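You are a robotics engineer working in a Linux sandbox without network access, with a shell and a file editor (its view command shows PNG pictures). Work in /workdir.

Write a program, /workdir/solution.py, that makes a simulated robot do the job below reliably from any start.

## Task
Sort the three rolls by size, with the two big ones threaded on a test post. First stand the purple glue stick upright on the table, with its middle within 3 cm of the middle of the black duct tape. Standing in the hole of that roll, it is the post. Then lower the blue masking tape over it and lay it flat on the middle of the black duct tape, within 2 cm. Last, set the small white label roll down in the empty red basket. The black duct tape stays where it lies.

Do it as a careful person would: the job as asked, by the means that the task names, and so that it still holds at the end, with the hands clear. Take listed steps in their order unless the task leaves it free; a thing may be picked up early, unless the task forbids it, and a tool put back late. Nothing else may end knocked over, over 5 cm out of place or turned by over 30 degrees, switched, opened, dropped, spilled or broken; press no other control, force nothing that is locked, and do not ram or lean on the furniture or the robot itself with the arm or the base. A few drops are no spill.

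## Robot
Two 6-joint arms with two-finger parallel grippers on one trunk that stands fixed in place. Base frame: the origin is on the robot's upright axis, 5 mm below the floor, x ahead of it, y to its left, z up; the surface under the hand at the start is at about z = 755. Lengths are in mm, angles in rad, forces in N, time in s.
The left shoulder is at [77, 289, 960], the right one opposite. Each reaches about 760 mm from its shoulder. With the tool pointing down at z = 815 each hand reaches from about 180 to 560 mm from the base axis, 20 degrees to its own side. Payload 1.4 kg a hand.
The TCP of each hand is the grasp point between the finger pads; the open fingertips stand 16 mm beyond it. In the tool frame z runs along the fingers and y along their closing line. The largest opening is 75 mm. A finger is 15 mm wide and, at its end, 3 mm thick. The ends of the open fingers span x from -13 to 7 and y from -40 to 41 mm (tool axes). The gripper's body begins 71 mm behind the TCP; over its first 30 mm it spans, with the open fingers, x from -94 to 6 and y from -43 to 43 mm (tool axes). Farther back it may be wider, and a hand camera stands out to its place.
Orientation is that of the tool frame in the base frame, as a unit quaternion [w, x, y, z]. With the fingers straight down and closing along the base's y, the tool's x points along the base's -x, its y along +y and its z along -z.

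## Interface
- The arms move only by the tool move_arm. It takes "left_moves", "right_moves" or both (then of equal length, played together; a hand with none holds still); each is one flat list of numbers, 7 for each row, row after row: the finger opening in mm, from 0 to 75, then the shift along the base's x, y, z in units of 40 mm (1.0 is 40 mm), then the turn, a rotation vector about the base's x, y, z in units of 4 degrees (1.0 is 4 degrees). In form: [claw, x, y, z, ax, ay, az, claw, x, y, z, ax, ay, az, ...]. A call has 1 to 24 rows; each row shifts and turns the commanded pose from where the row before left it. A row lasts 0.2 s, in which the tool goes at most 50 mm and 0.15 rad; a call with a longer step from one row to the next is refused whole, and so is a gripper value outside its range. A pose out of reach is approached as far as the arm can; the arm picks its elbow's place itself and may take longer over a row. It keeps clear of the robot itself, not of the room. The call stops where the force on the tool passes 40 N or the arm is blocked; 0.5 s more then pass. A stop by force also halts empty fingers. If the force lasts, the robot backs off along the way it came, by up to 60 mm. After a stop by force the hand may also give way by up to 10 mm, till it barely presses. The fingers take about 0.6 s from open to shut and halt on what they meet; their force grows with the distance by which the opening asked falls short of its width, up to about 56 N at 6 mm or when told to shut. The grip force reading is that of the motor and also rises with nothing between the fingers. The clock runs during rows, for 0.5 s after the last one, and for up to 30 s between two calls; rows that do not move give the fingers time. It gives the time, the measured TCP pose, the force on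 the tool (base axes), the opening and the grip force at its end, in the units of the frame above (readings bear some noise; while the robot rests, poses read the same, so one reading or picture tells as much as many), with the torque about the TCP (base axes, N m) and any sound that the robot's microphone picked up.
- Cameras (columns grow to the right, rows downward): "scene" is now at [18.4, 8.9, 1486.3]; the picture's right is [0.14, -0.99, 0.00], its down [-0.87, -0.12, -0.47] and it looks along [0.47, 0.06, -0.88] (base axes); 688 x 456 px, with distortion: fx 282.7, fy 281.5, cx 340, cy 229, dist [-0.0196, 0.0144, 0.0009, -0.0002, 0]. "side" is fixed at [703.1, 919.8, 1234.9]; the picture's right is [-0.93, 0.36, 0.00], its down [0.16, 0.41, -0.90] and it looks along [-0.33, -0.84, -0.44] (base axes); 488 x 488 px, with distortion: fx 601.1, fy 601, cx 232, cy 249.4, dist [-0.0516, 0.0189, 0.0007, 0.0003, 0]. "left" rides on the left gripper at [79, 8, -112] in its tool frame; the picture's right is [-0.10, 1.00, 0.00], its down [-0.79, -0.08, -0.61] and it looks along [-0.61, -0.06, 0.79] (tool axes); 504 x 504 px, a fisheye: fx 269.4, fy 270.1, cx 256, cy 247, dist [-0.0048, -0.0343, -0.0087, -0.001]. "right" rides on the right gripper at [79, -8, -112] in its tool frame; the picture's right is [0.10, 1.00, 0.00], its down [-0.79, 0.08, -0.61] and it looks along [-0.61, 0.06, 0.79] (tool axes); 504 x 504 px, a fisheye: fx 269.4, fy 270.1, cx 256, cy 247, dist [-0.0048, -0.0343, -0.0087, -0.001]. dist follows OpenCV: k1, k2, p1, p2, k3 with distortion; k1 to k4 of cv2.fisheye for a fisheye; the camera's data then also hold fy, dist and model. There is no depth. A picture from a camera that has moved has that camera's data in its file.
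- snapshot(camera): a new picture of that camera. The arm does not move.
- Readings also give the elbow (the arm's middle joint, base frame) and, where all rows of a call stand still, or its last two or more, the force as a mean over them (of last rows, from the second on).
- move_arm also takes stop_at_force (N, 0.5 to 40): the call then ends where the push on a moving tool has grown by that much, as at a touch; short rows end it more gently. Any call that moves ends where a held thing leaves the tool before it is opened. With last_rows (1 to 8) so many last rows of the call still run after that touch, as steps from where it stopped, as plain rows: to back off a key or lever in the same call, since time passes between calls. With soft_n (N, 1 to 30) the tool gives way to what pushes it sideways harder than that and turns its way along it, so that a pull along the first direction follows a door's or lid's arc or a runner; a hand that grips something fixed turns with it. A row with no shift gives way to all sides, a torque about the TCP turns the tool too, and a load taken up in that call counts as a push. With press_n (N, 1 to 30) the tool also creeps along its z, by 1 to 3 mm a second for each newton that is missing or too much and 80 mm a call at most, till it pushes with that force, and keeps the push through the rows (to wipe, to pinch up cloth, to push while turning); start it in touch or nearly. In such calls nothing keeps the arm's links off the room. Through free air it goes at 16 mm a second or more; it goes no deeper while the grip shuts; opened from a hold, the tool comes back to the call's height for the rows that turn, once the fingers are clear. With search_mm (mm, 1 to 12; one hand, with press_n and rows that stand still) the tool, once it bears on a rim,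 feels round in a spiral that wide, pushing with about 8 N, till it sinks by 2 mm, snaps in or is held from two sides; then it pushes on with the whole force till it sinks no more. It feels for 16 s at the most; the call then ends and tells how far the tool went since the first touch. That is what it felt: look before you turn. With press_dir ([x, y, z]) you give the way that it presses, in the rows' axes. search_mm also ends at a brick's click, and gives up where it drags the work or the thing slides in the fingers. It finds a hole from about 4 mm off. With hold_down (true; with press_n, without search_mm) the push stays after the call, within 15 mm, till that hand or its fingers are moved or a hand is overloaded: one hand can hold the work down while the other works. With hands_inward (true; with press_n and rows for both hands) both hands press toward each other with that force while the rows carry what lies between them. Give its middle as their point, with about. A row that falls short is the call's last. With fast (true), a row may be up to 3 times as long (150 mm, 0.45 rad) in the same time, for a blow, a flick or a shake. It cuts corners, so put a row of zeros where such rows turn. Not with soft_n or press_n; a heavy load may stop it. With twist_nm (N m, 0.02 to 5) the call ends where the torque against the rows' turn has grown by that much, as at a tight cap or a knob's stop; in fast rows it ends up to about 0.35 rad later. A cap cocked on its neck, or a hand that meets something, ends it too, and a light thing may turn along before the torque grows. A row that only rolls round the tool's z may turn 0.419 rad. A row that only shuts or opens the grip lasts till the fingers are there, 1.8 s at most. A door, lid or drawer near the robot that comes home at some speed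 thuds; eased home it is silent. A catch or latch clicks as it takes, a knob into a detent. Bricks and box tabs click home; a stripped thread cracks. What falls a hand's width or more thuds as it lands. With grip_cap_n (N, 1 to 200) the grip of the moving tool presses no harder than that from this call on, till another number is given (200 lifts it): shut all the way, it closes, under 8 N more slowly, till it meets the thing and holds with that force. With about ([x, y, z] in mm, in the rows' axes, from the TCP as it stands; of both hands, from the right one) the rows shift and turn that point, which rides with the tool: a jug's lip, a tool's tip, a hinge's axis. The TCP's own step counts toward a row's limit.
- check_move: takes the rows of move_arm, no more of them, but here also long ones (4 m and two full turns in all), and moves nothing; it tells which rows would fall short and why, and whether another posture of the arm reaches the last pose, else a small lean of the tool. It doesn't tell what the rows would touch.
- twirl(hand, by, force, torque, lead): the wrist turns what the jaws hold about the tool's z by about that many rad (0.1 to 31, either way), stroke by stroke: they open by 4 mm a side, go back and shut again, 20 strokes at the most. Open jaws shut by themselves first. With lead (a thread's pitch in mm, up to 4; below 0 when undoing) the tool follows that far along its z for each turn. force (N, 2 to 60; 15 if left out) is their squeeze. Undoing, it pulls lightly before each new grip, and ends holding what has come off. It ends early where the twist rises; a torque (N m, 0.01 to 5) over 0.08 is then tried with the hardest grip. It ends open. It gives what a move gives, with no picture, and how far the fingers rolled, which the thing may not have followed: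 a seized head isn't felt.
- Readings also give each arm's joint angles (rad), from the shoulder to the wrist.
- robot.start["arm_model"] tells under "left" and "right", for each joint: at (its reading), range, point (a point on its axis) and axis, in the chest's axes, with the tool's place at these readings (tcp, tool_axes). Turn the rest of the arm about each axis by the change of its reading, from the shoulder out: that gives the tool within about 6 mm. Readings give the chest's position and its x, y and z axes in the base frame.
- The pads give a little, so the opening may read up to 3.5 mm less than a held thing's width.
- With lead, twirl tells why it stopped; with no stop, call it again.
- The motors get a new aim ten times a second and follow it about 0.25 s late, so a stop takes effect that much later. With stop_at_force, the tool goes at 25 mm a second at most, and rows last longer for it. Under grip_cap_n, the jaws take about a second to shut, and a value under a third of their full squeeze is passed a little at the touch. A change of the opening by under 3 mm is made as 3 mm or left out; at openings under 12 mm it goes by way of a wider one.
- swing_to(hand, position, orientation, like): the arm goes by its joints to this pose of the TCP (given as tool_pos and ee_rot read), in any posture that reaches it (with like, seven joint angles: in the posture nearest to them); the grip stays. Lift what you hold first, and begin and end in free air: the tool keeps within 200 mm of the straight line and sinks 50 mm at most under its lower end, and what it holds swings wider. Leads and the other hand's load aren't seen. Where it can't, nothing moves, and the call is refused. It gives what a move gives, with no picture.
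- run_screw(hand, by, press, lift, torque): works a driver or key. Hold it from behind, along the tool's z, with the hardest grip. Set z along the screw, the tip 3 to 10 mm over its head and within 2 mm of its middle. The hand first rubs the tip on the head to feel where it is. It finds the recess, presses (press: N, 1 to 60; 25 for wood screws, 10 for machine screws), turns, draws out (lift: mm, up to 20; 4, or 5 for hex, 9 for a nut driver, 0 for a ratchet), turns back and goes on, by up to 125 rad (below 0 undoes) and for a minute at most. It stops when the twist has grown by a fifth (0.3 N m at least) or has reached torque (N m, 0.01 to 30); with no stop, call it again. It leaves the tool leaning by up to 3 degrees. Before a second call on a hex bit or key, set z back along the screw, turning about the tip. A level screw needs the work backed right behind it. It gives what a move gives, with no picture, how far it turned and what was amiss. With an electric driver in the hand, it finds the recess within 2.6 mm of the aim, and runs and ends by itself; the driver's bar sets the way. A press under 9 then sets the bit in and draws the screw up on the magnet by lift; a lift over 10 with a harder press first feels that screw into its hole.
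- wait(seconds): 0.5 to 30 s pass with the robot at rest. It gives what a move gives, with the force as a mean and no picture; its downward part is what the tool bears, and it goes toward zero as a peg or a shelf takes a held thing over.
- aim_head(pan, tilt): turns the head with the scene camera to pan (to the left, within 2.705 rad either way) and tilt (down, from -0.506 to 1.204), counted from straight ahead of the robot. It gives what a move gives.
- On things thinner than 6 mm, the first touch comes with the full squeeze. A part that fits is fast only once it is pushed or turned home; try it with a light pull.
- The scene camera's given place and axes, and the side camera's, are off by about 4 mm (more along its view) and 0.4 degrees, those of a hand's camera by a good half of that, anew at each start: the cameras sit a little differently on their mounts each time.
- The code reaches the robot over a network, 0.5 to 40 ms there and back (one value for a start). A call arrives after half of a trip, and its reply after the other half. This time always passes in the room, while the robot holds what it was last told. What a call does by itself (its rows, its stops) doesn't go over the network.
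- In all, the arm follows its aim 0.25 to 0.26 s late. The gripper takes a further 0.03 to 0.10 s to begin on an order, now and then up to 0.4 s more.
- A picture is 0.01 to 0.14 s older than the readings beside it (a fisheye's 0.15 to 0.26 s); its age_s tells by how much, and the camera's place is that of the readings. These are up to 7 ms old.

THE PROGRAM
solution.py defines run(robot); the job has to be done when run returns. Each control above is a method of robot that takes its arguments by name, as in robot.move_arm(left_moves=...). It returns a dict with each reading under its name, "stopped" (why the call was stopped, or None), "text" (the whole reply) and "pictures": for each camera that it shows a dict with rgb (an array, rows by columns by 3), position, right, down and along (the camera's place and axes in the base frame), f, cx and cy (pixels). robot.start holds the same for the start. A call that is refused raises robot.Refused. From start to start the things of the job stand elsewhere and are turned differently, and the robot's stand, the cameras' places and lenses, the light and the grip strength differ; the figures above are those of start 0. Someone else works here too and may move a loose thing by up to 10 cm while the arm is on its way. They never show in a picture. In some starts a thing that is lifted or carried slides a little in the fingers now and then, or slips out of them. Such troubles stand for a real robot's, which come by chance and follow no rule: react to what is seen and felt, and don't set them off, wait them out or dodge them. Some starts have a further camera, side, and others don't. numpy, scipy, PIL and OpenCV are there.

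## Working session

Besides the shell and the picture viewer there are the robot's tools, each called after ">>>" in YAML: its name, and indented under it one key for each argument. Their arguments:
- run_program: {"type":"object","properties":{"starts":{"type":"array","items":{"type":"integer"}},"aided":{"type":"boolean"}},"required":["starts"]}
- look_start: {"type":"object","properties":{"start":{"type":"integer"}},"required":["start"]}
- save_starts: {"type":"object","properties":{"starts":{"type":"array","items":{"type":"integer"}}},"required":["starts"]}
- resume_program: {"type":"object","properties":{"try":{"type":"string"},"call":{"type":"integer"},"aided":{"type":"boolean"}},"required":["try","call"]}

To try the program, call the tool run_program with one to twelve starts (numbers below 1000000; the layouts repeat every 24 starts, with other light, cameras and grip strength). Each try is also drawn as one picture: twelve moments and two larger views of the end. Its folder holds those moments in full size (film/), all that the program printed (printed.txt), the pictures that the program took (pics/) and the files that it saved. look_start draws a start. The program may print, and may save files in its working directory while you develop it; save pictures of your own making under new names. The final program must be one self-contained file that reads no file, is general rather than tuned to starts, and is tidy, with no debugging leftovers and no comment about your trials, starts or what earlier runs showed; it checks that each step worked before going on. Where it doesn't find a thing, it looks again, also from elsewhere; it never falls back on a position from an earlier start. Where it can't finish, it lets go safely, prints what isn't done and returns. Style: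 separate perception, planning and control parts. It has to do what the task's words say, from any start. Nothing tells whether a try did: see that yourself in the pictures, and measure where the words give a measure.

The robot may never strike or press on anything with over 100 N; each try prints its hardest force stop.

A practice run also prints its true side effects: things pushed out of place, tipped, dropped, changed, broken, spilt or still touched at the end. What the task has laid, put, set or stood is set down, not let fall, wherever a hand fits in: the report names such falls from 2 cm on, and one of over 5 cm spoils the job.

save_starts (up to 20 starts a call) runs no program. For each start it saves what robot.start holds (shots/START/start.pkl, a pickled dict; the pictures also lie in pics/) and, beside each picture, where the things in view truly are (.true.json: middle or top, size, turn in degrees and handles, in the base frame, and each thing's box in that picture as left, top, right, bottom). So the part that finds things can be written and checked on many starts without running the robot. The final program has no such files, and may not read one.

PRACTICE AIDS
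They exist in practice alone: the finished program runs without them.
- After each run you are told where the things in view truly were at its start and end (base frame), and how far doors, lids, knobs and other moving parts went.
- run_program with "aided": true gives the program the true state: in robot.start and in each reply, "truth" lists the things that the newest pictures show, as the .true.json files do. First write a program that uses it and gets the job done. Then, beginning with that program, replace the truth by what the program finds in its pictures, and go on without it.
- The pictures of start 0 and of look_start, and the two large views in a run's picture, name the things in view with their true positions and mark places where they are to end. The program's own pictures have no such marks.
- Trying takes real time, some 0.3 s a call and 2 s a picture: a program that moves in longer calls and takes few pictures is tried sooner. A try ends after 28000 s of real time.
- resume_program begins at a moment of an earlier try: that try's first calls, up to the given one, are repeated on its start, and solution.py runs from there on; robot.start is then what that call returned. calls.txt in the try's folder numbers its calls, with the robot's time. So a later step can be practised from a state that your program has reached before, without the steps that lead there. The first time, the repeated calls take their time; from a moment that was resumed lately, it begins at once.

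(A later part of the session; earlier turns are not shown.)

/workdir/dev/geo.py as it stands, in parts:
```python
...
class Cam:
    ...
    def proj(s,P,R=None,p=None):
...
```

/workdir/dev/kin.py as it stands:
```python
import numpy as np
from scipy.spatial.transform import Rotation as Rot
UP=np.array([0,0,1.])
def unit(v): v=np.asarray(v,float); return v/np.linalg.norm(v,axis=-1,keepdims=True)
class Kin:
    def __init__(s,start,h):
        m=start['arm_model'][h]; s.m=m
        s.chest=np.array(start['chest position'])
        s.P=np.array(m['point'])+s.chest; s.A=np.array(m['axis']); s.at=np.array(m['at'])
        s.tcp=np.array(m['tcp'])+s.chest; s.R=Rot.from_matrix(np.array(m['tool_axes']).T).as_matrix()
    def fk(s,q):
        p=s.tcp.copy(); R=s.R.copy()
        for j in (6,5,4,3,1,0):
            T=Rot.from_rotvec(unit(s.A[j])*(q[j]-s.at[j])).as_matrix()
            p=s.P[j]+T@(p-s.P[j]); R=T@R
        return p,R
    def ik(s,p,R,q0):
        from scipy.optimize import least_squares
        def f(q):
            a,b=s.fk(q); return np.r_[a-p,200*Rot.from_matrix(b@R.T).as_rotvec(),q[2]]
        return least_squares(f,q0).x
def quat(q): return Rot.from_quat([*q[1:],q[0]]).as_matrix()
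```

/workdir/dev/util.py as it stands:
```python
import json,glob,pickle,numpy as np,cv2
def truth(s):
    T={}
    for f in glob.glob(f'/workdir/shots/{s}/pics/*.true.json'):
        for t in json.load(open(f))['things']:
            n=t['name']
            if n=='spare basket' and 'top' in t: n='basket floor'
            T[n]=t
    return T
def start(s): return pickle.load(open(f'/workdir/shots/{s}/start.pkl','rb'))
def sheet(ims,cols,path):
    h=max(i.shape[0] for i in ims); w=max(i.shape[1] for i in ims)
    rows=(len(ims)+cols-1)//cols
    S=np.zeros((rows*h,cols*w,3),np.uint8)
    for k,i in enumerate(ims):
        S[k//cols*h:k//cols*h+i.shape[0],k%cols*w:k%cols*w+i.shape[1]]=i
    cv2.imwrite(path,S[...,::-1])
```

View /workdir/runs/002_start0/pics/003_scene.png

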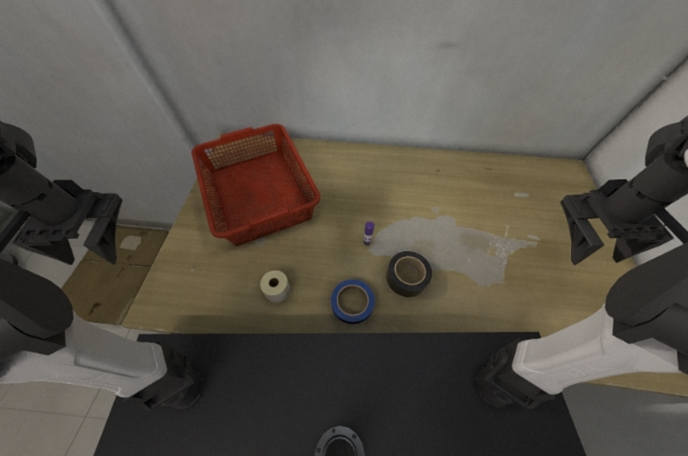

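```bash
cd /workdir; cat > dev/exp_base.py <<'E'
import numpy as np, pickle, time
from scipy.spatial.transform import Rotation as Rot
np.set_printoptions(precision=1,suppress=True,linewidth=150)
LOG=[]
def quat(q): return Rot.from_quat([*q[1:],q[0]]).as_matrix()
DOWN=np.diag([-1.,1,-1])
def ori(yaw,pitch=0): return Rot.from_euler('ZY',[yaw,-pitch],degrees=True).as_matrix()@DOWN
class Arm:
    def __init__(s,robot,h):
        s.robot=robot; s.h=h; s.read(robot.start); s.ap=s.p.copy(); s.aR=s.R.copy(); s.g=75
    def read(s,r):
        s.r=r; s.p=np.array(r[s.h+'_tool_pos']); s.R=quat(r[s.h+'_ee_rot'])
    def go(s,p=None,R=None,g=None,step=30,tag='',hold=0,**kw):
        p=s.ap if p is None else np.array(p,float); R=s.aR if R is None else R
        if g is not None: s.g=g
        d=p-s.ap; w=Rot.from_matrix(R@s.aR.T).as_rotvec()
        n=int(max(1,np.ceil(np.linalg.norm(d)/step),np.ceil(np.linalg.norm(w)/.13)))
        rows=[[s.g,*(d/40/n),*(np.degrees(w)/4/n)]]*n+[[s.g,0,0,0,0,0,0]]*hold
        for k in range(0,len(rows),24):
            r=s.robot.move_arm(**{s.h+'_moves':[float(x) for row in rows[k:k+24] for x in row]},**kw)
        s.read(r); s.ap=p; s.aR=R
        extra=[k+': '+str(v) for k,v in r.items() if not any(k.startswith(x) for x in ('left_','right_','chest','head','t','pictures','stopped','left joints','right joints'))]
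        print(tag,s.h,'aim',p,'err',s.p-p,np.degrees(Rot.from_matrix(s.R@R.T).as_rotvec()),'F',r[s.h+'_force'],'g',r[s.h+'_grip_width'],r[s.h+'_grasp_force'],r['stopped'],extra)
        LOG.append(('move',s.h,tag,p,R,{k:v for k,v in r.items() if k!='pictures'}))
        if r['stopped'] or any('out of reach' in e for e in extra): s.ap=s.p.copy(); s.aR=s.R.copy()
    def fine(s,p,R=None,**kw):
        s.go(p,R,**kw)
        for k in range(2):
            e=np.array(p)-s.p
            if np.abs(e).max()<1.5: break
            s.go(s.ap+e,tag='  fine')
    def snap(s,tag,cams=None):
        for c in cams or [s.h]:
            r=s.robot.snapshot(camera=c)
            LOG.append(('snap',s.h,tag,c,r['pictures'][c],r.get('truth'),{k:v for k,v in s.r.items() if k!='pictures'}))
        for t in r.get('truth',[]):
            if 'centre' in t: TR[t['name']]=t
        print('   snap',tag,[(t['name'],t['centre'],t['tilt']) for t in r.get('truth',[]) if 'tilt' in t and 'basket' not in t['name']])
TR={}
def pos(n): return np.array([*TR[n]['centre'][:2],TR[n]['foot_top_z'][0]])
def Z(z): return np.array([0,0,z])
def run(robot):
    for t in robot.start['truth']:
        if 'centre' in t: TR[t['name']]=t
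    LOG.append(('start',dict(robot.start)))
    try: main(robot,Arm(robot,'left'),Arm(robot,'right'))
    finally: pickle.dump(LOG,open('log.pkl','wb'))
E
cat dev/exp_base.py - > solution.py <<'E'
def main(robot,L,R):
    L.go([250,450,990],ori(20),tag='park')
    G=pos('glue stick');D=pos('duct tape');B=pos('masking tape');W=pos('spare label roll')
    R.go(G+Z(170),ori(25),tag='over'); R.snap('g170')
    for g in (50,25,0):
        R.go(g=g); R.snap('open%d'%g,['right','side'])
    R.go(g=60)
    R.fine(G+Z(125),tag='hover'); R.snap('g125')
    R.fine(G+Z(72),tag='down',step=10); R.snap('g72',['side','right'])
    R.go(g=0,grip_cap_n=20,tag='close'); R.snap('gclosed')
    R.go(R.ap+Z(70),tag='lift',step=15); R.snap('glift')
    R.fine(D+Z(142),tag='carry',step=20); R.snap('gover',['side','right'])
    R.go(R.ap+Z(-45),step=10,tag='lower'); R.snap('glow')
    for k in range(9):
        R.go(R.ap+Z(-4),tag='touch')
    R.snap('gtouch')
    R.go(g=45,tag='open'); R.snap('gopen')
    R.go(R.ap+Z(90),tag='up',step=15); R.snap('gup')
    P=B+[0,-47,0]
    R.go(P+Z(150),ori(0),tag='over'); R.snap('b150')
    R.fine(P+Z(60),tag='hover'); R.snap('b60')
    R.fine(P+Z(22),tag='down',step=10); R.snap('b22',['side','right'])
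    R.go(g=0,grip_cap_n=200,tag='close'); R.snap('bclosed')
    R.go(R.ap+Z(120),tag='lift',step=15); R.snap('blift')
    P=D+[0,-47,0]
    R.fine(P+Z(142),tag='carry',step=20); R.snap('bover',['side','right'])
    R.go(R.ap+Z(-45),step=10,tag='lower'); R.snap('blow')
    for k in range(9):
        R.go(R.ap+Z(-4),tag='touch')
    R.snap('btouch')
    R.go(g=28,tag='open'); R.snap('bopen')
    R.go(R.ap+Z(90),tag='up',step=15); R.snap('bup')
    R.go([250,-450,990],ori(-20),tag='park')
    L.go(W+Z(150),ori(0),tag='over'); L.snap('w150')
    L.fine(W+Z(85),tag='hover'); L.snap('w85',['side','left'])
    for g in (50,25,0):
        L.go(g=g); L.snap('open%d'%g)
E
```

```text
(no output)
```

>>> run_program:
  starts: [0]
  aided: true

```text
start 0: the program ran to its end; ended at 64 s after 93 calls; force stops 0; side effects: none; picture: runs/003_start0/film.png
truly, at the start (base frame, mm): glue stick middle [447.0, -84.0, 797.0], turned -97.0 degrees; sorting table top [500.0, -172.0, 755.0], turned -97.0 degrees; masking tape middle [262.0, -34.0, 768.0], turned 69.0 degrees; duct tape middle [334.0, -188.0, 779.0], turned -97.0 degrees; spare label roll middle [298.0, 167.0, 783.0], turned -117.0 degrees; spare basket top [634.0, 264.0, 759.0], turned -156.0 degrees; glue stick cap middle [447.0, -84.0, 835.0], turned -97.0 degrees; spare basket middle [634.0, 264.0, 815.0], turned -156.0 degrees
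truly, at the end (base frame, mm): glue stick middle [344.0, -188.0, 797.0], turned -95.0 degrees; sorting table top [500.0, -172.0, 755.0], turned -97.0 degrees; masking tape middle [342.0, -189.0, 816.0], turned 64.0 degrees; duct tape middle [334.0, -188.0, 779.0], turned -97.0 degrees; spare label roll middle [298.0, 167.0, 783.0], turned -117.0 degrees; spare basket top [634.0, 264.0, 759.0], turned -156.0 degrees; glue stick cap middle [344.0, -188.0, 835.0], turned -95.0 degrees; spare basket middle [634.0, 264.0, 815.0], turned -156.0 degrees
 -188.0, 797.0], 0), ('masking tape', [343.0, -188.0, 816.0], 0), ('duct tape', [334.0, -188.0, 779.0], 0), ('spare label roll', [298.0, 167.0, 783.0], 0), ('glue stick cap', [344.0, -188.0, 835.0], 0)]
up right aim [ 336.1 -234.2  908.9] err [-3.1  0.6 -6.7] [-0.2  1.6  0.3] F [3.2, -0.6, -1.6] g 28.3 0.1 None []
   snap bup [('glue stick', [344.0, -188.0, 797.0], 0), ('masking tape', [342.0, -189.0, 816.0], 0), ('duct tape', [334.0, -188.0, 779.0], 0), ('spare label roll', [298.0, 167.0, 783.0], 0), ('glue stick cap', [344.0, -188.0, 835.0], 0)]
park right aim [ 250. -450.  990.] err [-1.8  1.7 -0.7] [-0.3  0.5  0.3] F [-3.5, 2.7, -1.8] g 28.3 0.0 None []
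over left aim [298. 167. 905.] err [-3.4  2.8 -0.6] [0.  0.3 0.1] F [-5.1, 4.4, -1.6] g 75.0 0.1 None []
   snap w150 [('glue stick', [344.0, -188.0, 797.0], 0), ('masking tape', [342.0, -189.0, 816.0], 0), ('duct tape', [334.0, -188.0, 779.0], 0), ('spare label roll', [298.0, 167.0, 783.0], 0), ('glue stick cap', [344.0, -188.0, 835.0], 0)]
hover left aim [298. 167. 840.] err [ 2.3 -1.   2.5] [-0.3 -0.3  0.2] F [-0.4, -0.2, 2.1] g 75.0 0.1 None []
  fine left aim [295.7 168.  837.5] err [ 1.2 -0.4  1.3] [-0.2  0.   0.2] F [-0.2, 0.1, 1.3] g 75.0 0.0 None []
   snap w85 [('glue stick', [344.0, -188.0, 797.0], 0), ('masking tape', [342.0, -189.0, 816.0], 0), ('duct tape', [334.0, -188.0, 779.0], 0), ('spare label roll', [298.0, 167.0, 783.0], 0), ('glue stick cap', [344.0, -188.0, 835.0], 0)]
 left aim [295.7 168.  837.5] err [0.9 0.2 0.5] [-0.2  0.   0.3] F [0.9, -1.2, 1.0] g 49.9 0.1 None []
   snap open50 [('glue stick', [344.0, -188.0, 797.0], 0), ('masking tape', [342.0, -189.0, 816.0], 0), ('duct tape', [334.0, -188.0, 779.0], 0), ('spare label roll', [298.0, 167.0, 783.0], 0), ('glue stick cap', [344.0, -188.0, 835.0], 0)]
 left aim [295.7 168.  837.5] err [0.7 0.  0.3] [ 0.  -0.1  0.1] F [-0.3, 1.2, 0.6] g 25.1 0.0 None []
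   snap open25 [('glue stick', [344.0, -188.0, 797.0], 0), ('masking tape', [342.0, -189.0, 816.0], 0), ('duct tape', [334.0, -188.0, 779.0], 0), ('spare label roll', [298.0, 167.0, 783.0], 0), ('glue stick cap', [344.0, -188.0, 835.0], 0)]
 left aim [295.7 168.  837.5] err [0.5 0.4 0. ] [ 0.  -0.1  0.2] F [0.4, -0.4, 0.0] g 0.0 43.1 None []
   snap open0 [('glue stick', [344.0, -188.0, 797.0], 0), ('masking tape', [342.0, -189.0, 816.0], 0), ('duct tape', [334.0, -188.0, 779.0], 0), ('spare label roll', [298.0, 167.0, 783.0], 0), ('glue stick cap', [344.0, -188.0, 835.0], 0)]
```

```bash
cd /workdir; sed -e "s/('spare label roll'[^)]*)//; s/('glue stick cap'[^)]*)//; s/('duct tape'[^)]*)//" runs/003_start0/printed.txt | cut -c1-220 | head -85; cd dev; python3 -c "
from util import *
L=pickle.load(open('../runs/003_start0/log.pkl','rb'))
S=[x for x in L if x[0]=='snap']
def lab(x):
    im=(255*(x[4]['rgb']/255.)**.7).astype(np.uint8); cv2.putText(im,x[2],(5,20),0,.6,(255,255,0),1); return im
I=[lab(x) for x in S]
sheet(I[:16],4,'a.png'); sheet(I[16:32],4,'b.png'); sheet(I[32:],4,'c.png')
"
```

```text
park left aim [250. 450. 990.] err [-1.9 -4.  -0.1] [ 0.3  0.1 -0.2] F [-2.9, -2.8, -2.8] g 75.0 0.0 None []
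over right aim [447. -84. 925.] err [-5.3 -1.7  3.9] [ 0.6 -0.6 -1.2] F [8.3, 5.5, 2.6] g 75.0 0.0 None ['right hand out of reach, approached as far as the arm can: row 6 (row 6: joint 4 at its end (1 is at the shoulder)
   snap g170 [('glue stick', [447.0, -84.0, 797.0], 0), ('masking tape', [262.0, -34.0, 768.0], 0), , , ]
 right aim [441.7 -85.7 928.9] err [-0.9 -0.3  0.6] [-0.3  0.3  0.3] F [-6.4, -2.5, -0.3] g 49.9 0.1 None []
   snap open50 [('glue stick', [447.0, -84.0, 797.0], 0), ('masking tape', [262.0, -34.0, 768.0], 0), , , ]
 right aim [441.7 -85.7 928.9] err [-0.2 -0.1  0.4] [-0.1  0.1  0.3] F [1.1, 1.5, 1.0] g 25.1 0.0 None []
   snap open25 [('glue stick', [447.0, -84.0, 797.0], 0), ('masking tape', [262.0, -34.0, 768.0], 0), , , ]
 right aim [441.7 -85.7 928.9] err [-0.9 -0.5  1.3] [-0.3  0.4  0.3] F [-6.0, -3.6, -1.9] g 0.0 43.1 None []
   snap open0 [('glue stick', [447.0, -84.0, 797.0], 0), ('masking tape', [262.0, -34.0, 768.0], 0), , , ]
 right aim [441.7 -85.7 928.9] err [-0.3 -0.4 -1.9] [-0.3  0.5  0.3] F [-0.1, 0.6, -0.1] g 60.3 0.0 None []
hover right aim [447. -84. 880.] err [-0.8  1.9 -0.1] [-0.3  0.4  0.4] F [3.5, 1.1, 0.8] g 60.3 0.0 None []
  fine right aim [447.8 -85.9 880.1] err [-1.3  2.6 -0.8] [-0.3  0.5  0.4] F [-1.0, 0.7, 0.6] g 60.3 0.0 None []
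   snap g125 [('glue stick', [447.0, -84.0, 797.0], 0), ('masking tape', [262.0, -34.0, 768.0], 0), , , ]
down right aim [447. -84. 827.] err [0.4 1.6 3.4] [ 0.  -0.2  0.3] F [0.0, -0.1, 1.9] g 60.3 0.1 None []
  fine right aim [446.6 -85.6 823.6] err [0.5 1.8 3.7] [-0.1 -0.1  0.3] F [1.1, 0.9, 0.9] g 60.3 0.1 None []
   snap g72 [('glue stick', [447.0, -84.0, 797.0], 0), ('masking tape', [262.0, -34.0, 768.0], 0), , , ]
close right aim [446.6 -85.6 823.6] err [ 0.6  1.2 -0.6] [-0.1  0.1  0.3] F [5.9, 4.4, -0.3] g 23.9 16.1 None []
   snap gclosed [('glue stick', [447.0, -84.0, 798.0], 2), ('masking tape', [262.0, -34.0, 768.0], 0), , , ]
lift right aim [446.6 -85.6 893.6] err [ -1.5   0.1 -10.4] [-0.7  1.   0.3] F [-1.1, -0.5, -2.1] g 23.9 16.6 None []
   snap glift [('glue stick', [446.0, -85.0, 858.0], 2), ('masking tape', [262.0, -34.0, 768.0], 0), , , ]
carry right aim [ 334. -188.  897.] err [-1.5 -1.7 -6.3] [-0.7  0.9  0.3] F [4.4, 1.8, -0.1] g 23.9 16.1 None []
  fine right aim [ 335.5 -186.3  903.3] err [-5.7 -3.7 -9.9] [-0.9  1.3  0.3] F [-0.1, -0.4, -2.4] g 23.9 17.0 None []
  fine right aim [ 339.7 -184.3  906.9] err [-3.1 -2.5 -6.6] [-0.5  0.2  0.4] F [-2.8, -1.4, -1.7] g 23.9 16.1 None []
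   snap gover [('glue stick', [338.0, -189.0, 877.0], 2), ('masking tape', [262.0, -34.0, 768.0], 0), , , ]
lower right aim [ 339.7 -184.3  861.9] err [-0.3 -0.6 -0.2] [-0.2 -0.3  0.3] F [0.5, -0.9, 1.3] g 23.9 16.1 None []
   snap glow [('glue stick', [341.0, -187.0, 839.0], 2), ('masking tape', [262.0, -34.0, 768.0], 0), , , ]
touch right aim [ 339.7 -184.3  857.9] err [ 1.  -0.4 -0.3] [-0.3 -0.2  0.3] F [2.8, 1.1, 1.1] g 23.9 15.8 None []
touch right aim [ 339.7 -184.3  853.9] err [ 1.3 -0.1 -0.4] [-0.2 -0.3  0.3] F [-0.6, -0.7, 1.8] g 23.9 16.4 None []
touch right aim [ 339.7 -184.3  849.9] err [ 1.8 -0.1  0. ] [-0.2 -0.3  0.3] F [-0.1, 0.4, 1.8] g 23.9 16.2 None []
touch right aim [ 339.7 -184.3  845.9] err [ 0.9 -0.6  0.4] [-0.2 -0.3  0.3] F [-1.2, -0.2, 1.3] g 23.9 16.0 None []
touch right aim [ 339.7 -184.3  841.9] err [ 1.5 -0.3 -0.3] [-0.3 -0.2  0.3] F [2.7, 1.6, 0.8] g 23.9 16.3 None []
touch right aim [ 339.7 -184.3  837.9] err [2.  0.3 0.7] [-0.2 -0.3  0.3] F [0.2, -0.7, 2.2] g 23.9 16.1 None []
touch right aim [ 339.7 -184.3  833.9] err [ 2.  -0.4  0.2] [-0.2 -0.3  0.3] F [-0.2, -1.1, 0.6] g 23.9 16.0 None []
touch right aim [ 339.7 -184.3  829.9] err [ 1.2 -0.6  0.3] [-0.3 -0.2  0.3] F [0.9, 0.0, 0.7] g 23.9 16.2 None []
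touch right aim [ 339.7 -184.3  825.9] err [ 1.4 -0.4  0.4] [-0.3 -0.2  0.3] F [-0.2, -0.3, 0.9] g 23.9 16.2 None []
   snap gtouch [('glue stick', [342.0, -187.0, 803.0], 2), ('masking tape', [262.0, -34.0, 768.0], 0), , , ]
open right aim [ 339.7 -184.3  825.9] err [ 1.7 -0.8 -0.1] [-0.2 -0.3  0.3] F [-0.1, 0.9, 1.5] g 44.9 0.0 None []
   snap gopen [('glue stick', [343.0, -187.0, 797.0], 1), ('masking tape', [262.0, -34.0, 768.0], 0), , , ]
up right aim [ 339.7 -184.3  915.9] err [-1.  -1.9 -8.7] [-0.7  1.   0.3] F [0.5, 0.4, -1.7] g 44.9 0.2 None []
   snap gup [('glue stick', [344.0, -188.0, 797.0], 0), ('masking tape', [262.0, -34.0, 768.0], 0), , , ]
over right aim [262. -81. 905.] err [-1.   0.8 -5.1] [-0.2  0.7  0.6] F [0.9, 0.0, 0.1] g 44.9 0.1 None []
   snap b150 [('glue stick', [344.0, -188.0, 797.0], 0), ('masking tape', [262.0, -34.0, 768.0], 0), , , ]
hover right aim [262. -81. 815.] err [1.2 2.3 2.2] [0.3 0.1 0.3] F [-0.7, -0.8, 3.3] g 44.9 0.0 None []
  fine right aim [260.8 -83.3 812.8] err [0.8 1.1 0.3] [0.1 0.5 0.2] F [-0.2, 0.9, 2.1] g 44.9 0.0 None []
  fine right aim [261.2 -82.1 814.7] err [-0.6  0.3 -1.5] [0.1 0.5 0.3] F [-0.1, 0.3, 1.1] g 44.9 0.1 None []
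   snap b60 [('glue stick', [344.0, -188.0, 797.0], 0), ('masking tape', [262.0, -34.0, 768.0], 0), , , ]
down right aim [262. -81. 777.] err [2.  1.6 1.1] [0.2 0.2 0.2] F [-0.5, 0.2, 1.6] g 44.9 0.1 None []
  fine right aim [260.  -82.6 775.9] err [ 1.   0.2 -0.4] [-0.1  0.6  0.2] F [0.4, 1.5, 0.7] g 44.9 0.1 None []
  fine right aim [261.  -81.2 777.4] err [-0.3 -1.  -1.9] [-0.1  0.6  0.3] F [-1.0, -0.6, 1.0] g 44.9 0.2 None []
   snap b22 [('glue stick', [344.0, -188.0, 797.0], 0), ('masking tape', [262.0, -34.0, 768.0], 0), , , ]
close right aim [261.  -81.2 777.4] err [ 0.1 -0.1 -1.9] [0.2 0.5 0.3] F [-1.0, 0.7, 2.4] g 19.3 56.2 None []
   snap bclosed [('glue stick', [344.0, -188.0, 797.0], 0), ('masking tape', [268.0, -36.0, 768.0], 0), , , ]
lift right aim [261.  -81.2 897.4] err [ -3.5  -3.1 -11.3] [-0.8  1.6  0.5] F [0.7, 0.6, -2.8] g 19.3 56.6 None []
   snap blift [('glue stick', [344.0, -188.0, 797.0], 0), ('masking tape', [264.0, -39.0, 876.0], 1), , , ]
carry right aim [ 334. -235.  897.] err [-2.1 -0.8 -2.9] [-0.1  0.3  0.2] F [-7.8, -0.1, -1.5] g 19.3 56.0 None []
  fine right aim [ 336.1 -234.2  899.9] err [-2.1 -0.9 -3.4] [-0.1  0.5  0.2] F [-4.4, -0.6, -1.2] g 19.3 56.8 None []
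   snap bover [('glue stick', [344.0, -188.0, 797.0], 0), ('masking tape', [339.0, -189.0, 889.0], 1), , , ]
lower right aim [ 336.1 -234.2  854.9] err [ 1.5  1.2 -0.7] [-0.1  0.2  0.5] F [-0.3, -0.9, 2.7] g 19.3 56.0 None []
   snap blow [('glue stick', [344.0, -188.0, 797.0], 0), ('masking tape', [343.0, -189.0, 847.0], 1), , , ]
touch right aim [ 336.1 -234.2  850.9] err [ 1.3 -0.1 -1.3] [-0.1  0.2  0.3] F [-0.1, -0.3, 0.4] g 19.3 56.2 None []
touch right aim [ 336.1 -234.2  846.9] err [ 0.9  0.9 -0.2] [-0.1  0.2  0.5] F [-3.0, -1.3, 0.7] g 19.3 55.4 None []
touch right aim [ 336.1 -234.2  842.9] err [ 1.3  0.4 -1.2] [-0.1  0.2  0.3] F [0.8, -0.3, 0.4] g 19.3 56.2 None []
touch right aim [ 336.1 -234.2  838.9] err [ 0.9  0.1 -0.6] [-0.1  0.3  0.3] F [-3.1, -1.2, 1.1] g 19.3 56.1 None []
touch right aim [ 336.1 -234.2  834.9] err [ 0.6  0.  -1.4] [-0.1  0.2  0.3] F [-0.2, -0.5, 0.2] g 19.3 55.9 None []
touch right aim [ 336.1 -234.2  830.9] err [ 1.5 -0.6 -0.6] [-0.1  0.2  0.2] F [-2.6, 0.1, 1.9] g 19.3 56.3 None []
touch right aim [ 336.1 -234.2  826.9] err [ 1.4  0.1 -0.5] [-0.1  0.2  0.3] F [0.6, 0.2, 1.1] g 19.3 55.8 None []
touch right aim [ 336.1 -234.2  822.9] err [1.1 0.  0.6] [-0.1  0.2  0.3] F [-0.3, 0.0, 1.6] g 19.3 56.2 None []
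touch right aim [ 336.1 -234.2  818.9] err [2.5 0.8 3.7] [ 0.2 -0.2  0.3] F [-0.2, 0.4, 3.9] g 19.3 56.1 None []
   snap btouch [('glue stick', [344.0, -188.0, 797.0], 0), ('masking tape', [343.0, -188.0, 816.0], 0), , , ]
open right aim [ 336.1 -234.2  818.9] err [2.1 1.  2.2] [0.1 0.  0.3] F [-0.5, 0.1, 2.5] g 28.3 0.0 None []
   snap bopen [('glue stick', [344.0, -188.0, 797.0], 0), ('masking tape', [343.0, -188.0, 816.0], 0), , , ]
up right aim [ 336.1 -234.2  908.9] err [-3.1  0.6 -6.7] [-0.2  1.6  0.3] F [3.2, -0.6, -1.6] g 28.3 0.1 None []
   snap bup [('glue stick', [344.0, -188.0, 797.0], 0), ('masking tape', [342.0, -189.0, 816.0], 0), , , ]
park right aim [ 250. -450.  990.] err [-1.8  1.7 -0.7] [-0.3  0.5  0.3] F [-3.5, 2.7, -1.8] g 28.3 0.0 None []
over left aim [298. 167. 905.] err [-3.4  2.8 -0.6] [0.  0.3 0.1] F [-5.1, 4.4, -1.6] g 75.0 0.1 None []
   snap w150 [('glue stick', [344.0, -188.0, 797.0], 0), ('masking tape', [342.0, -189.0, 816.0], 0), , , ]
hover left aim [298. 167. 840.] err [ 2.3 -1.   2.5] [-0.3 -0.3  0.2] F [-0.4, -0.2, 2.1] g 75.0 0.1 None []
  fine left aim [295.7 168.  837.5] err [ 1.2 -0.4  1.3] [-0.2  0.   0.2] F [-0.2, 0.1, 1.3] g 75.0 0.0 None []
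   snap w85 [('glue stick', [344.0, -188.0, 797.0], 0), ('masking tape', [342.0, -189.0, 816.0], 0), , , ]
 left aim [295.7 168.  837.5] err [0.9 0.2 0.5] [-0.2  0.   0.3] F [0.9, -1.2, 1.0] g 49.9 0.1 None []
   snap open50 [('glue stick', [344.0, -188.0, 797.0], 0), ('masking tape', [342.0, -189.0, 816.0], 0), , , ]
 left aim [295.7 168.  837.5] err [0.7 0.  0.3] [ 0.  -0.1  0.1] F [-0.3, 1.2, 0.6] g 25.1 0.0 None []
   snap open25 [('glue stick', [344.0, -188.0, 797.0], 0), ('masking tape', [342.0, -189.0, 816.0], 0), , , ]
 left aim [295.7 168.  837.5] err [0.5 0.4 0. ] [ 0.  -0.1  0.2] F [0.4, -0.4, 0.0] g 0.0 43.1 None []
   snap open0 [('glue stick', [344.0, -188.0, 797.0], 0), ('masking tape', [342.0, -189.0, 816.0], 0), , , ]
```

View /workdir/dev/a.png

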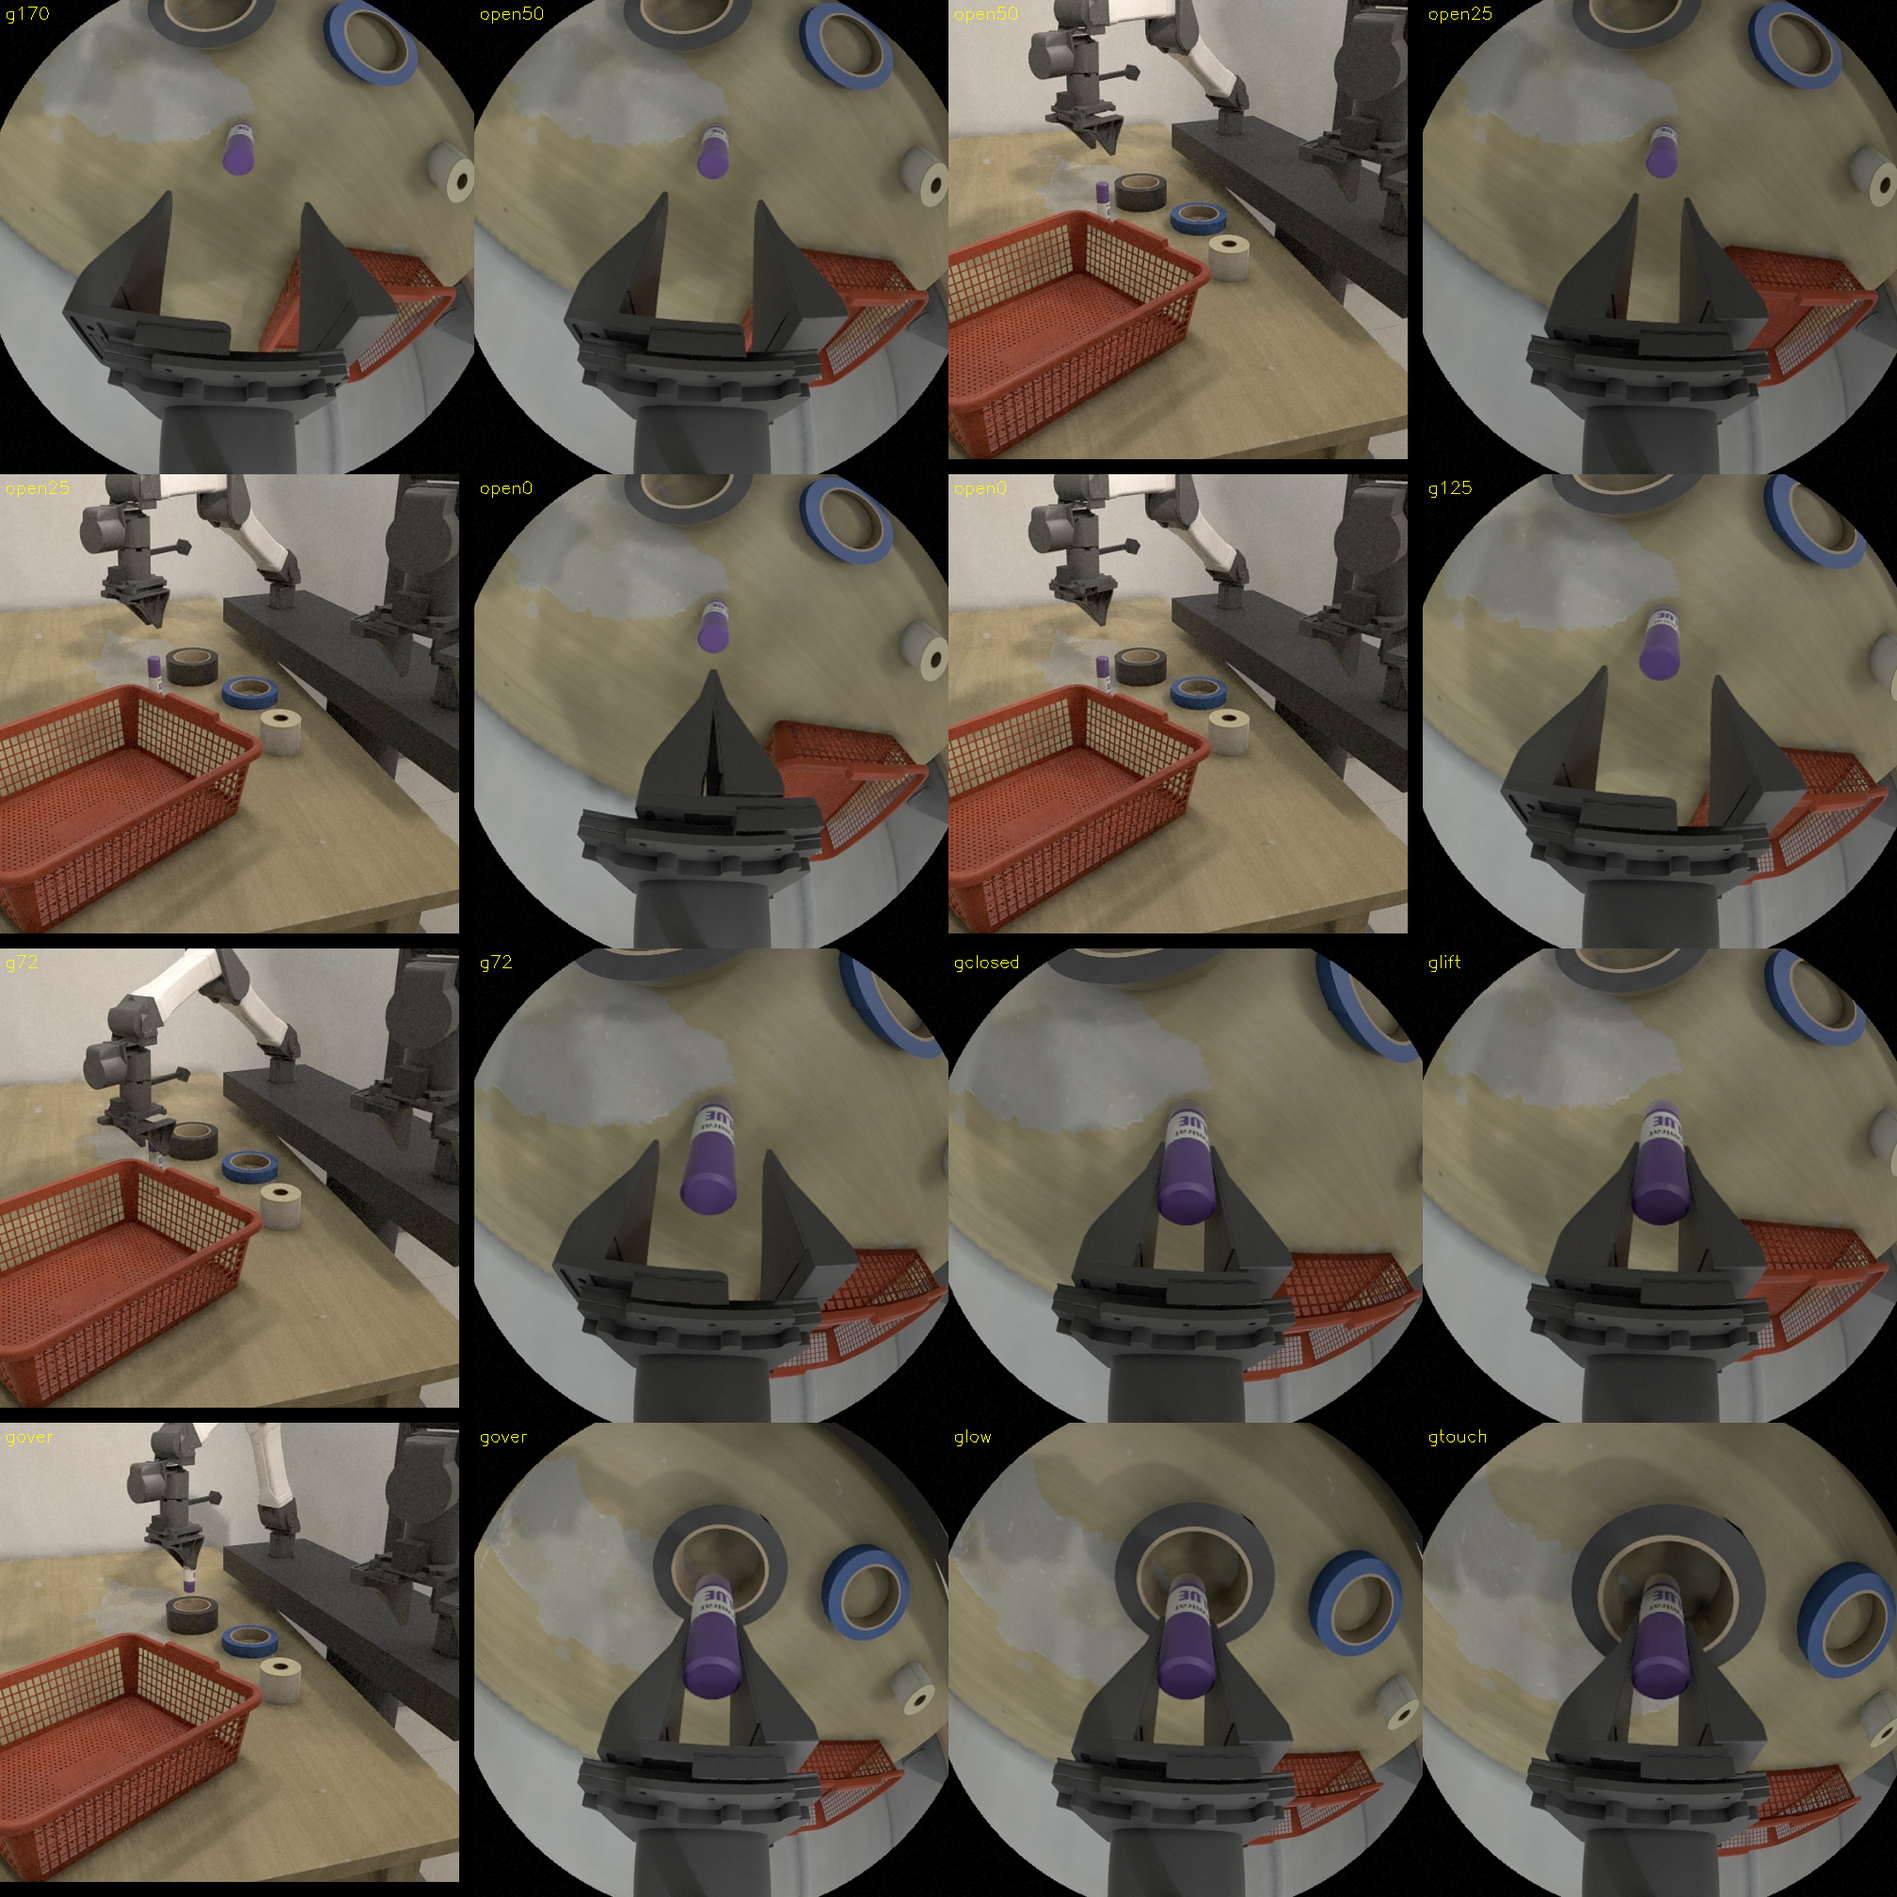

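View /workdir/dev/b.png

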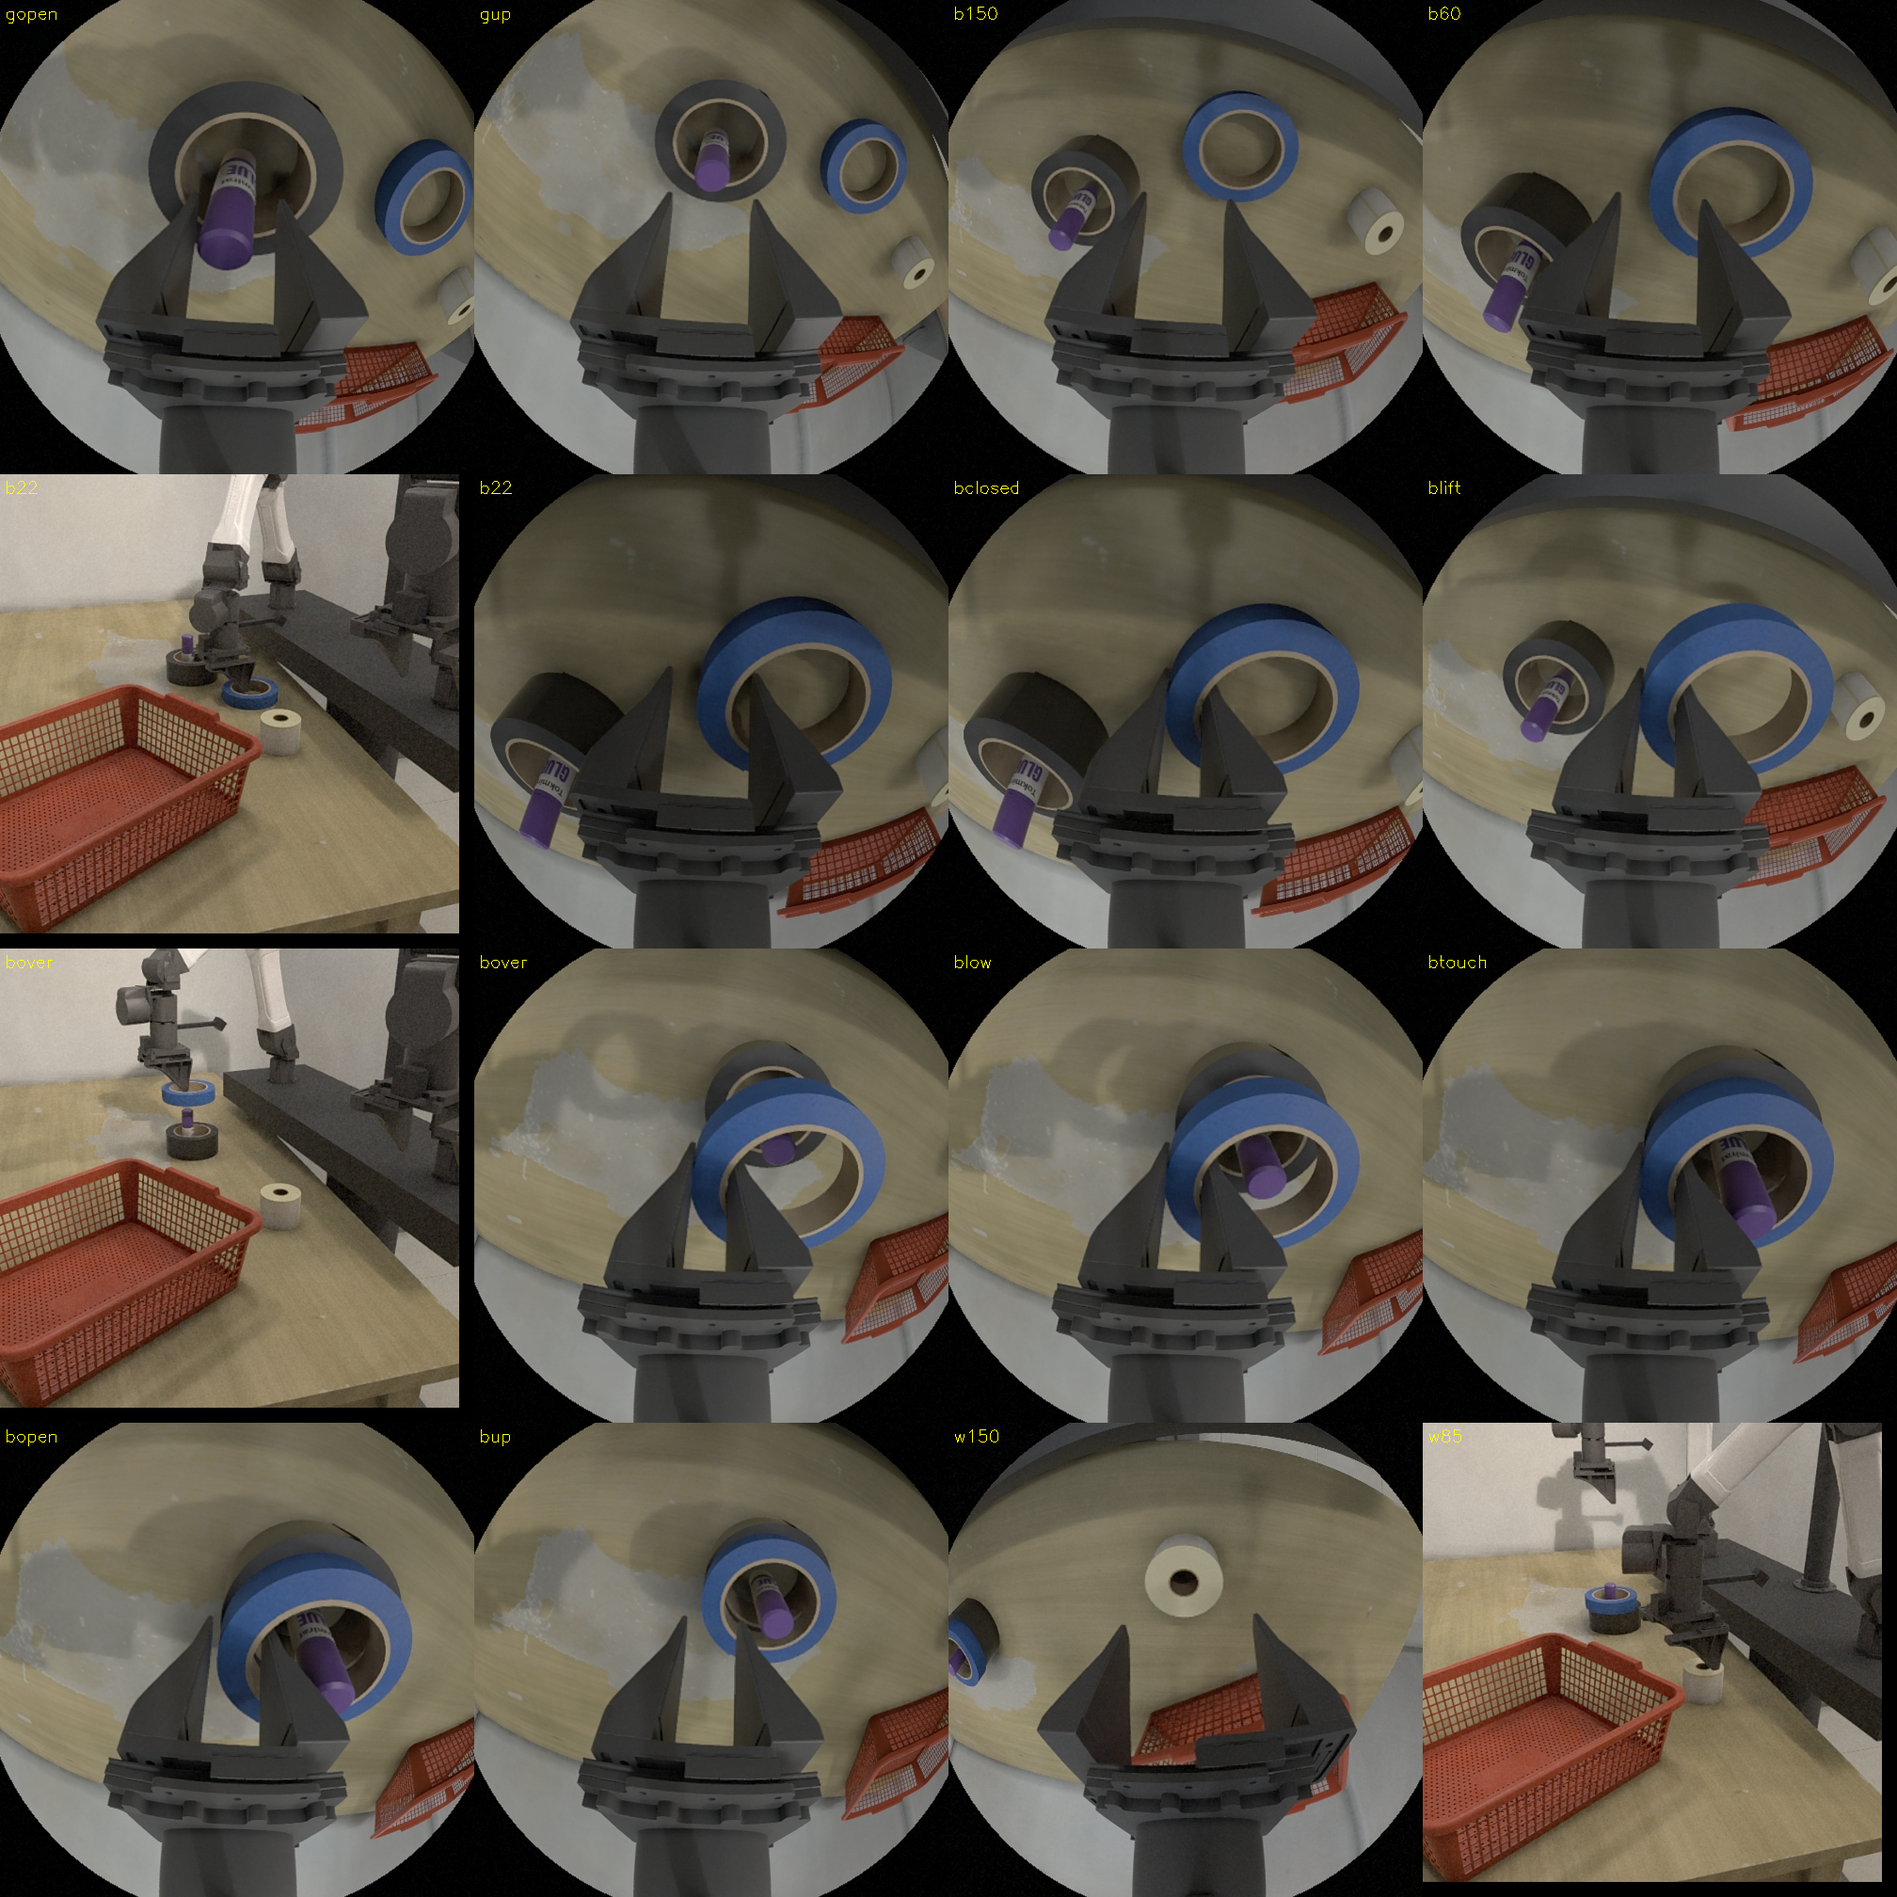

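```bash
cd /workdir/dev; cat > fing.py <<'E'
from util import *
from geo import *
from kin import *
np.set_printoptions(precision=2,suppress=True,linewidth=150)
def toolcam(pic,r,h):
    c=Cam(pic); R=quat(r[h+'_ee_rot']); p=np.array(r[h+'_tool_pos'])
    c.p=(c.p-p)@R; c.R=R.T@c.R; return c
def grid(im,u0,v0,k):
    for t in range(-100,101,10):
        cv2.line(im,(int((t-u0)*k),0),(int((t-u0)*k),2000),(255,255,0) if t==0 else (0,140,0),1); cv2.putText(im,str(t),(int((t-u0)*k),10),0,.35,(255,255,255))
        cv2.line(im,(0,int((t-v0)*k)),(2000,int((t-v0)*k)),(255,255,0) if t==0 else (0,140,0),1); cv2.putText(im,str(t),(0,int((t-v0)*k)),0,.35,(255,255,255))
    return im
def warp(c,P):
    u=c.proj(P).astype(np.float32); return cv2.remap(c.rgb,u[...,0],u[...,1],cv2.INTER_LINEAR).astype(float)
k=6
ims=[]
for h in ('left','right'):
    A=0;B=0
    for s in range(20):
        d=start(s); c=toolcam(d['pictures'][h],d,h)
        if s<4: print(h,c.p,c.R[:,2])
        y,z=np.meshgrid(np.arange(-80,80,1/k),np.arange(-90,25,1/k))
        A=A+warp(c,np.stack([0*y+6,y,z],-1))/20
        x,z=np.meshgrid(np.arange(-110,50,1/k),np.arange(-90,25,1/k))
        B=B+warp(c,np.stack([x,0*x+(38.5 if h=='right' else -38.5),z],-1))/20
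    ims+=[grid((255*(A/255)**.55).astype(np.uint8),-80,-90,k),grid((255*(B/255)**.55).astype(np.uint8),-110,-90,k)]
sheet(ims,2,'a.png')
E
python3 fing.py
```

```text
left [  79.41    7.11 -113.15] [-0.61 -0.06  0.79]
left [  80.05    6.92 -113.02] [-0.61 -0.06  0.79]
left [  79.63    6.7  -113.04] [-0.61 -0.06  0.79]
left [  79.69    6.44 -113.02] [-0.61 -0.06  0.79]
right [  78.99   -6.66 -112.06] [-0.61  0.06  0.79]
right [  78.85   -6.58 -112.02] [-0.61  0.06  0.79]
right [  79.04   -6.57 -111.98] [-0.61  0.06  0.79]
right [  78.83   -6.84 -112.29] [-0.61  0.06  0.79]
```

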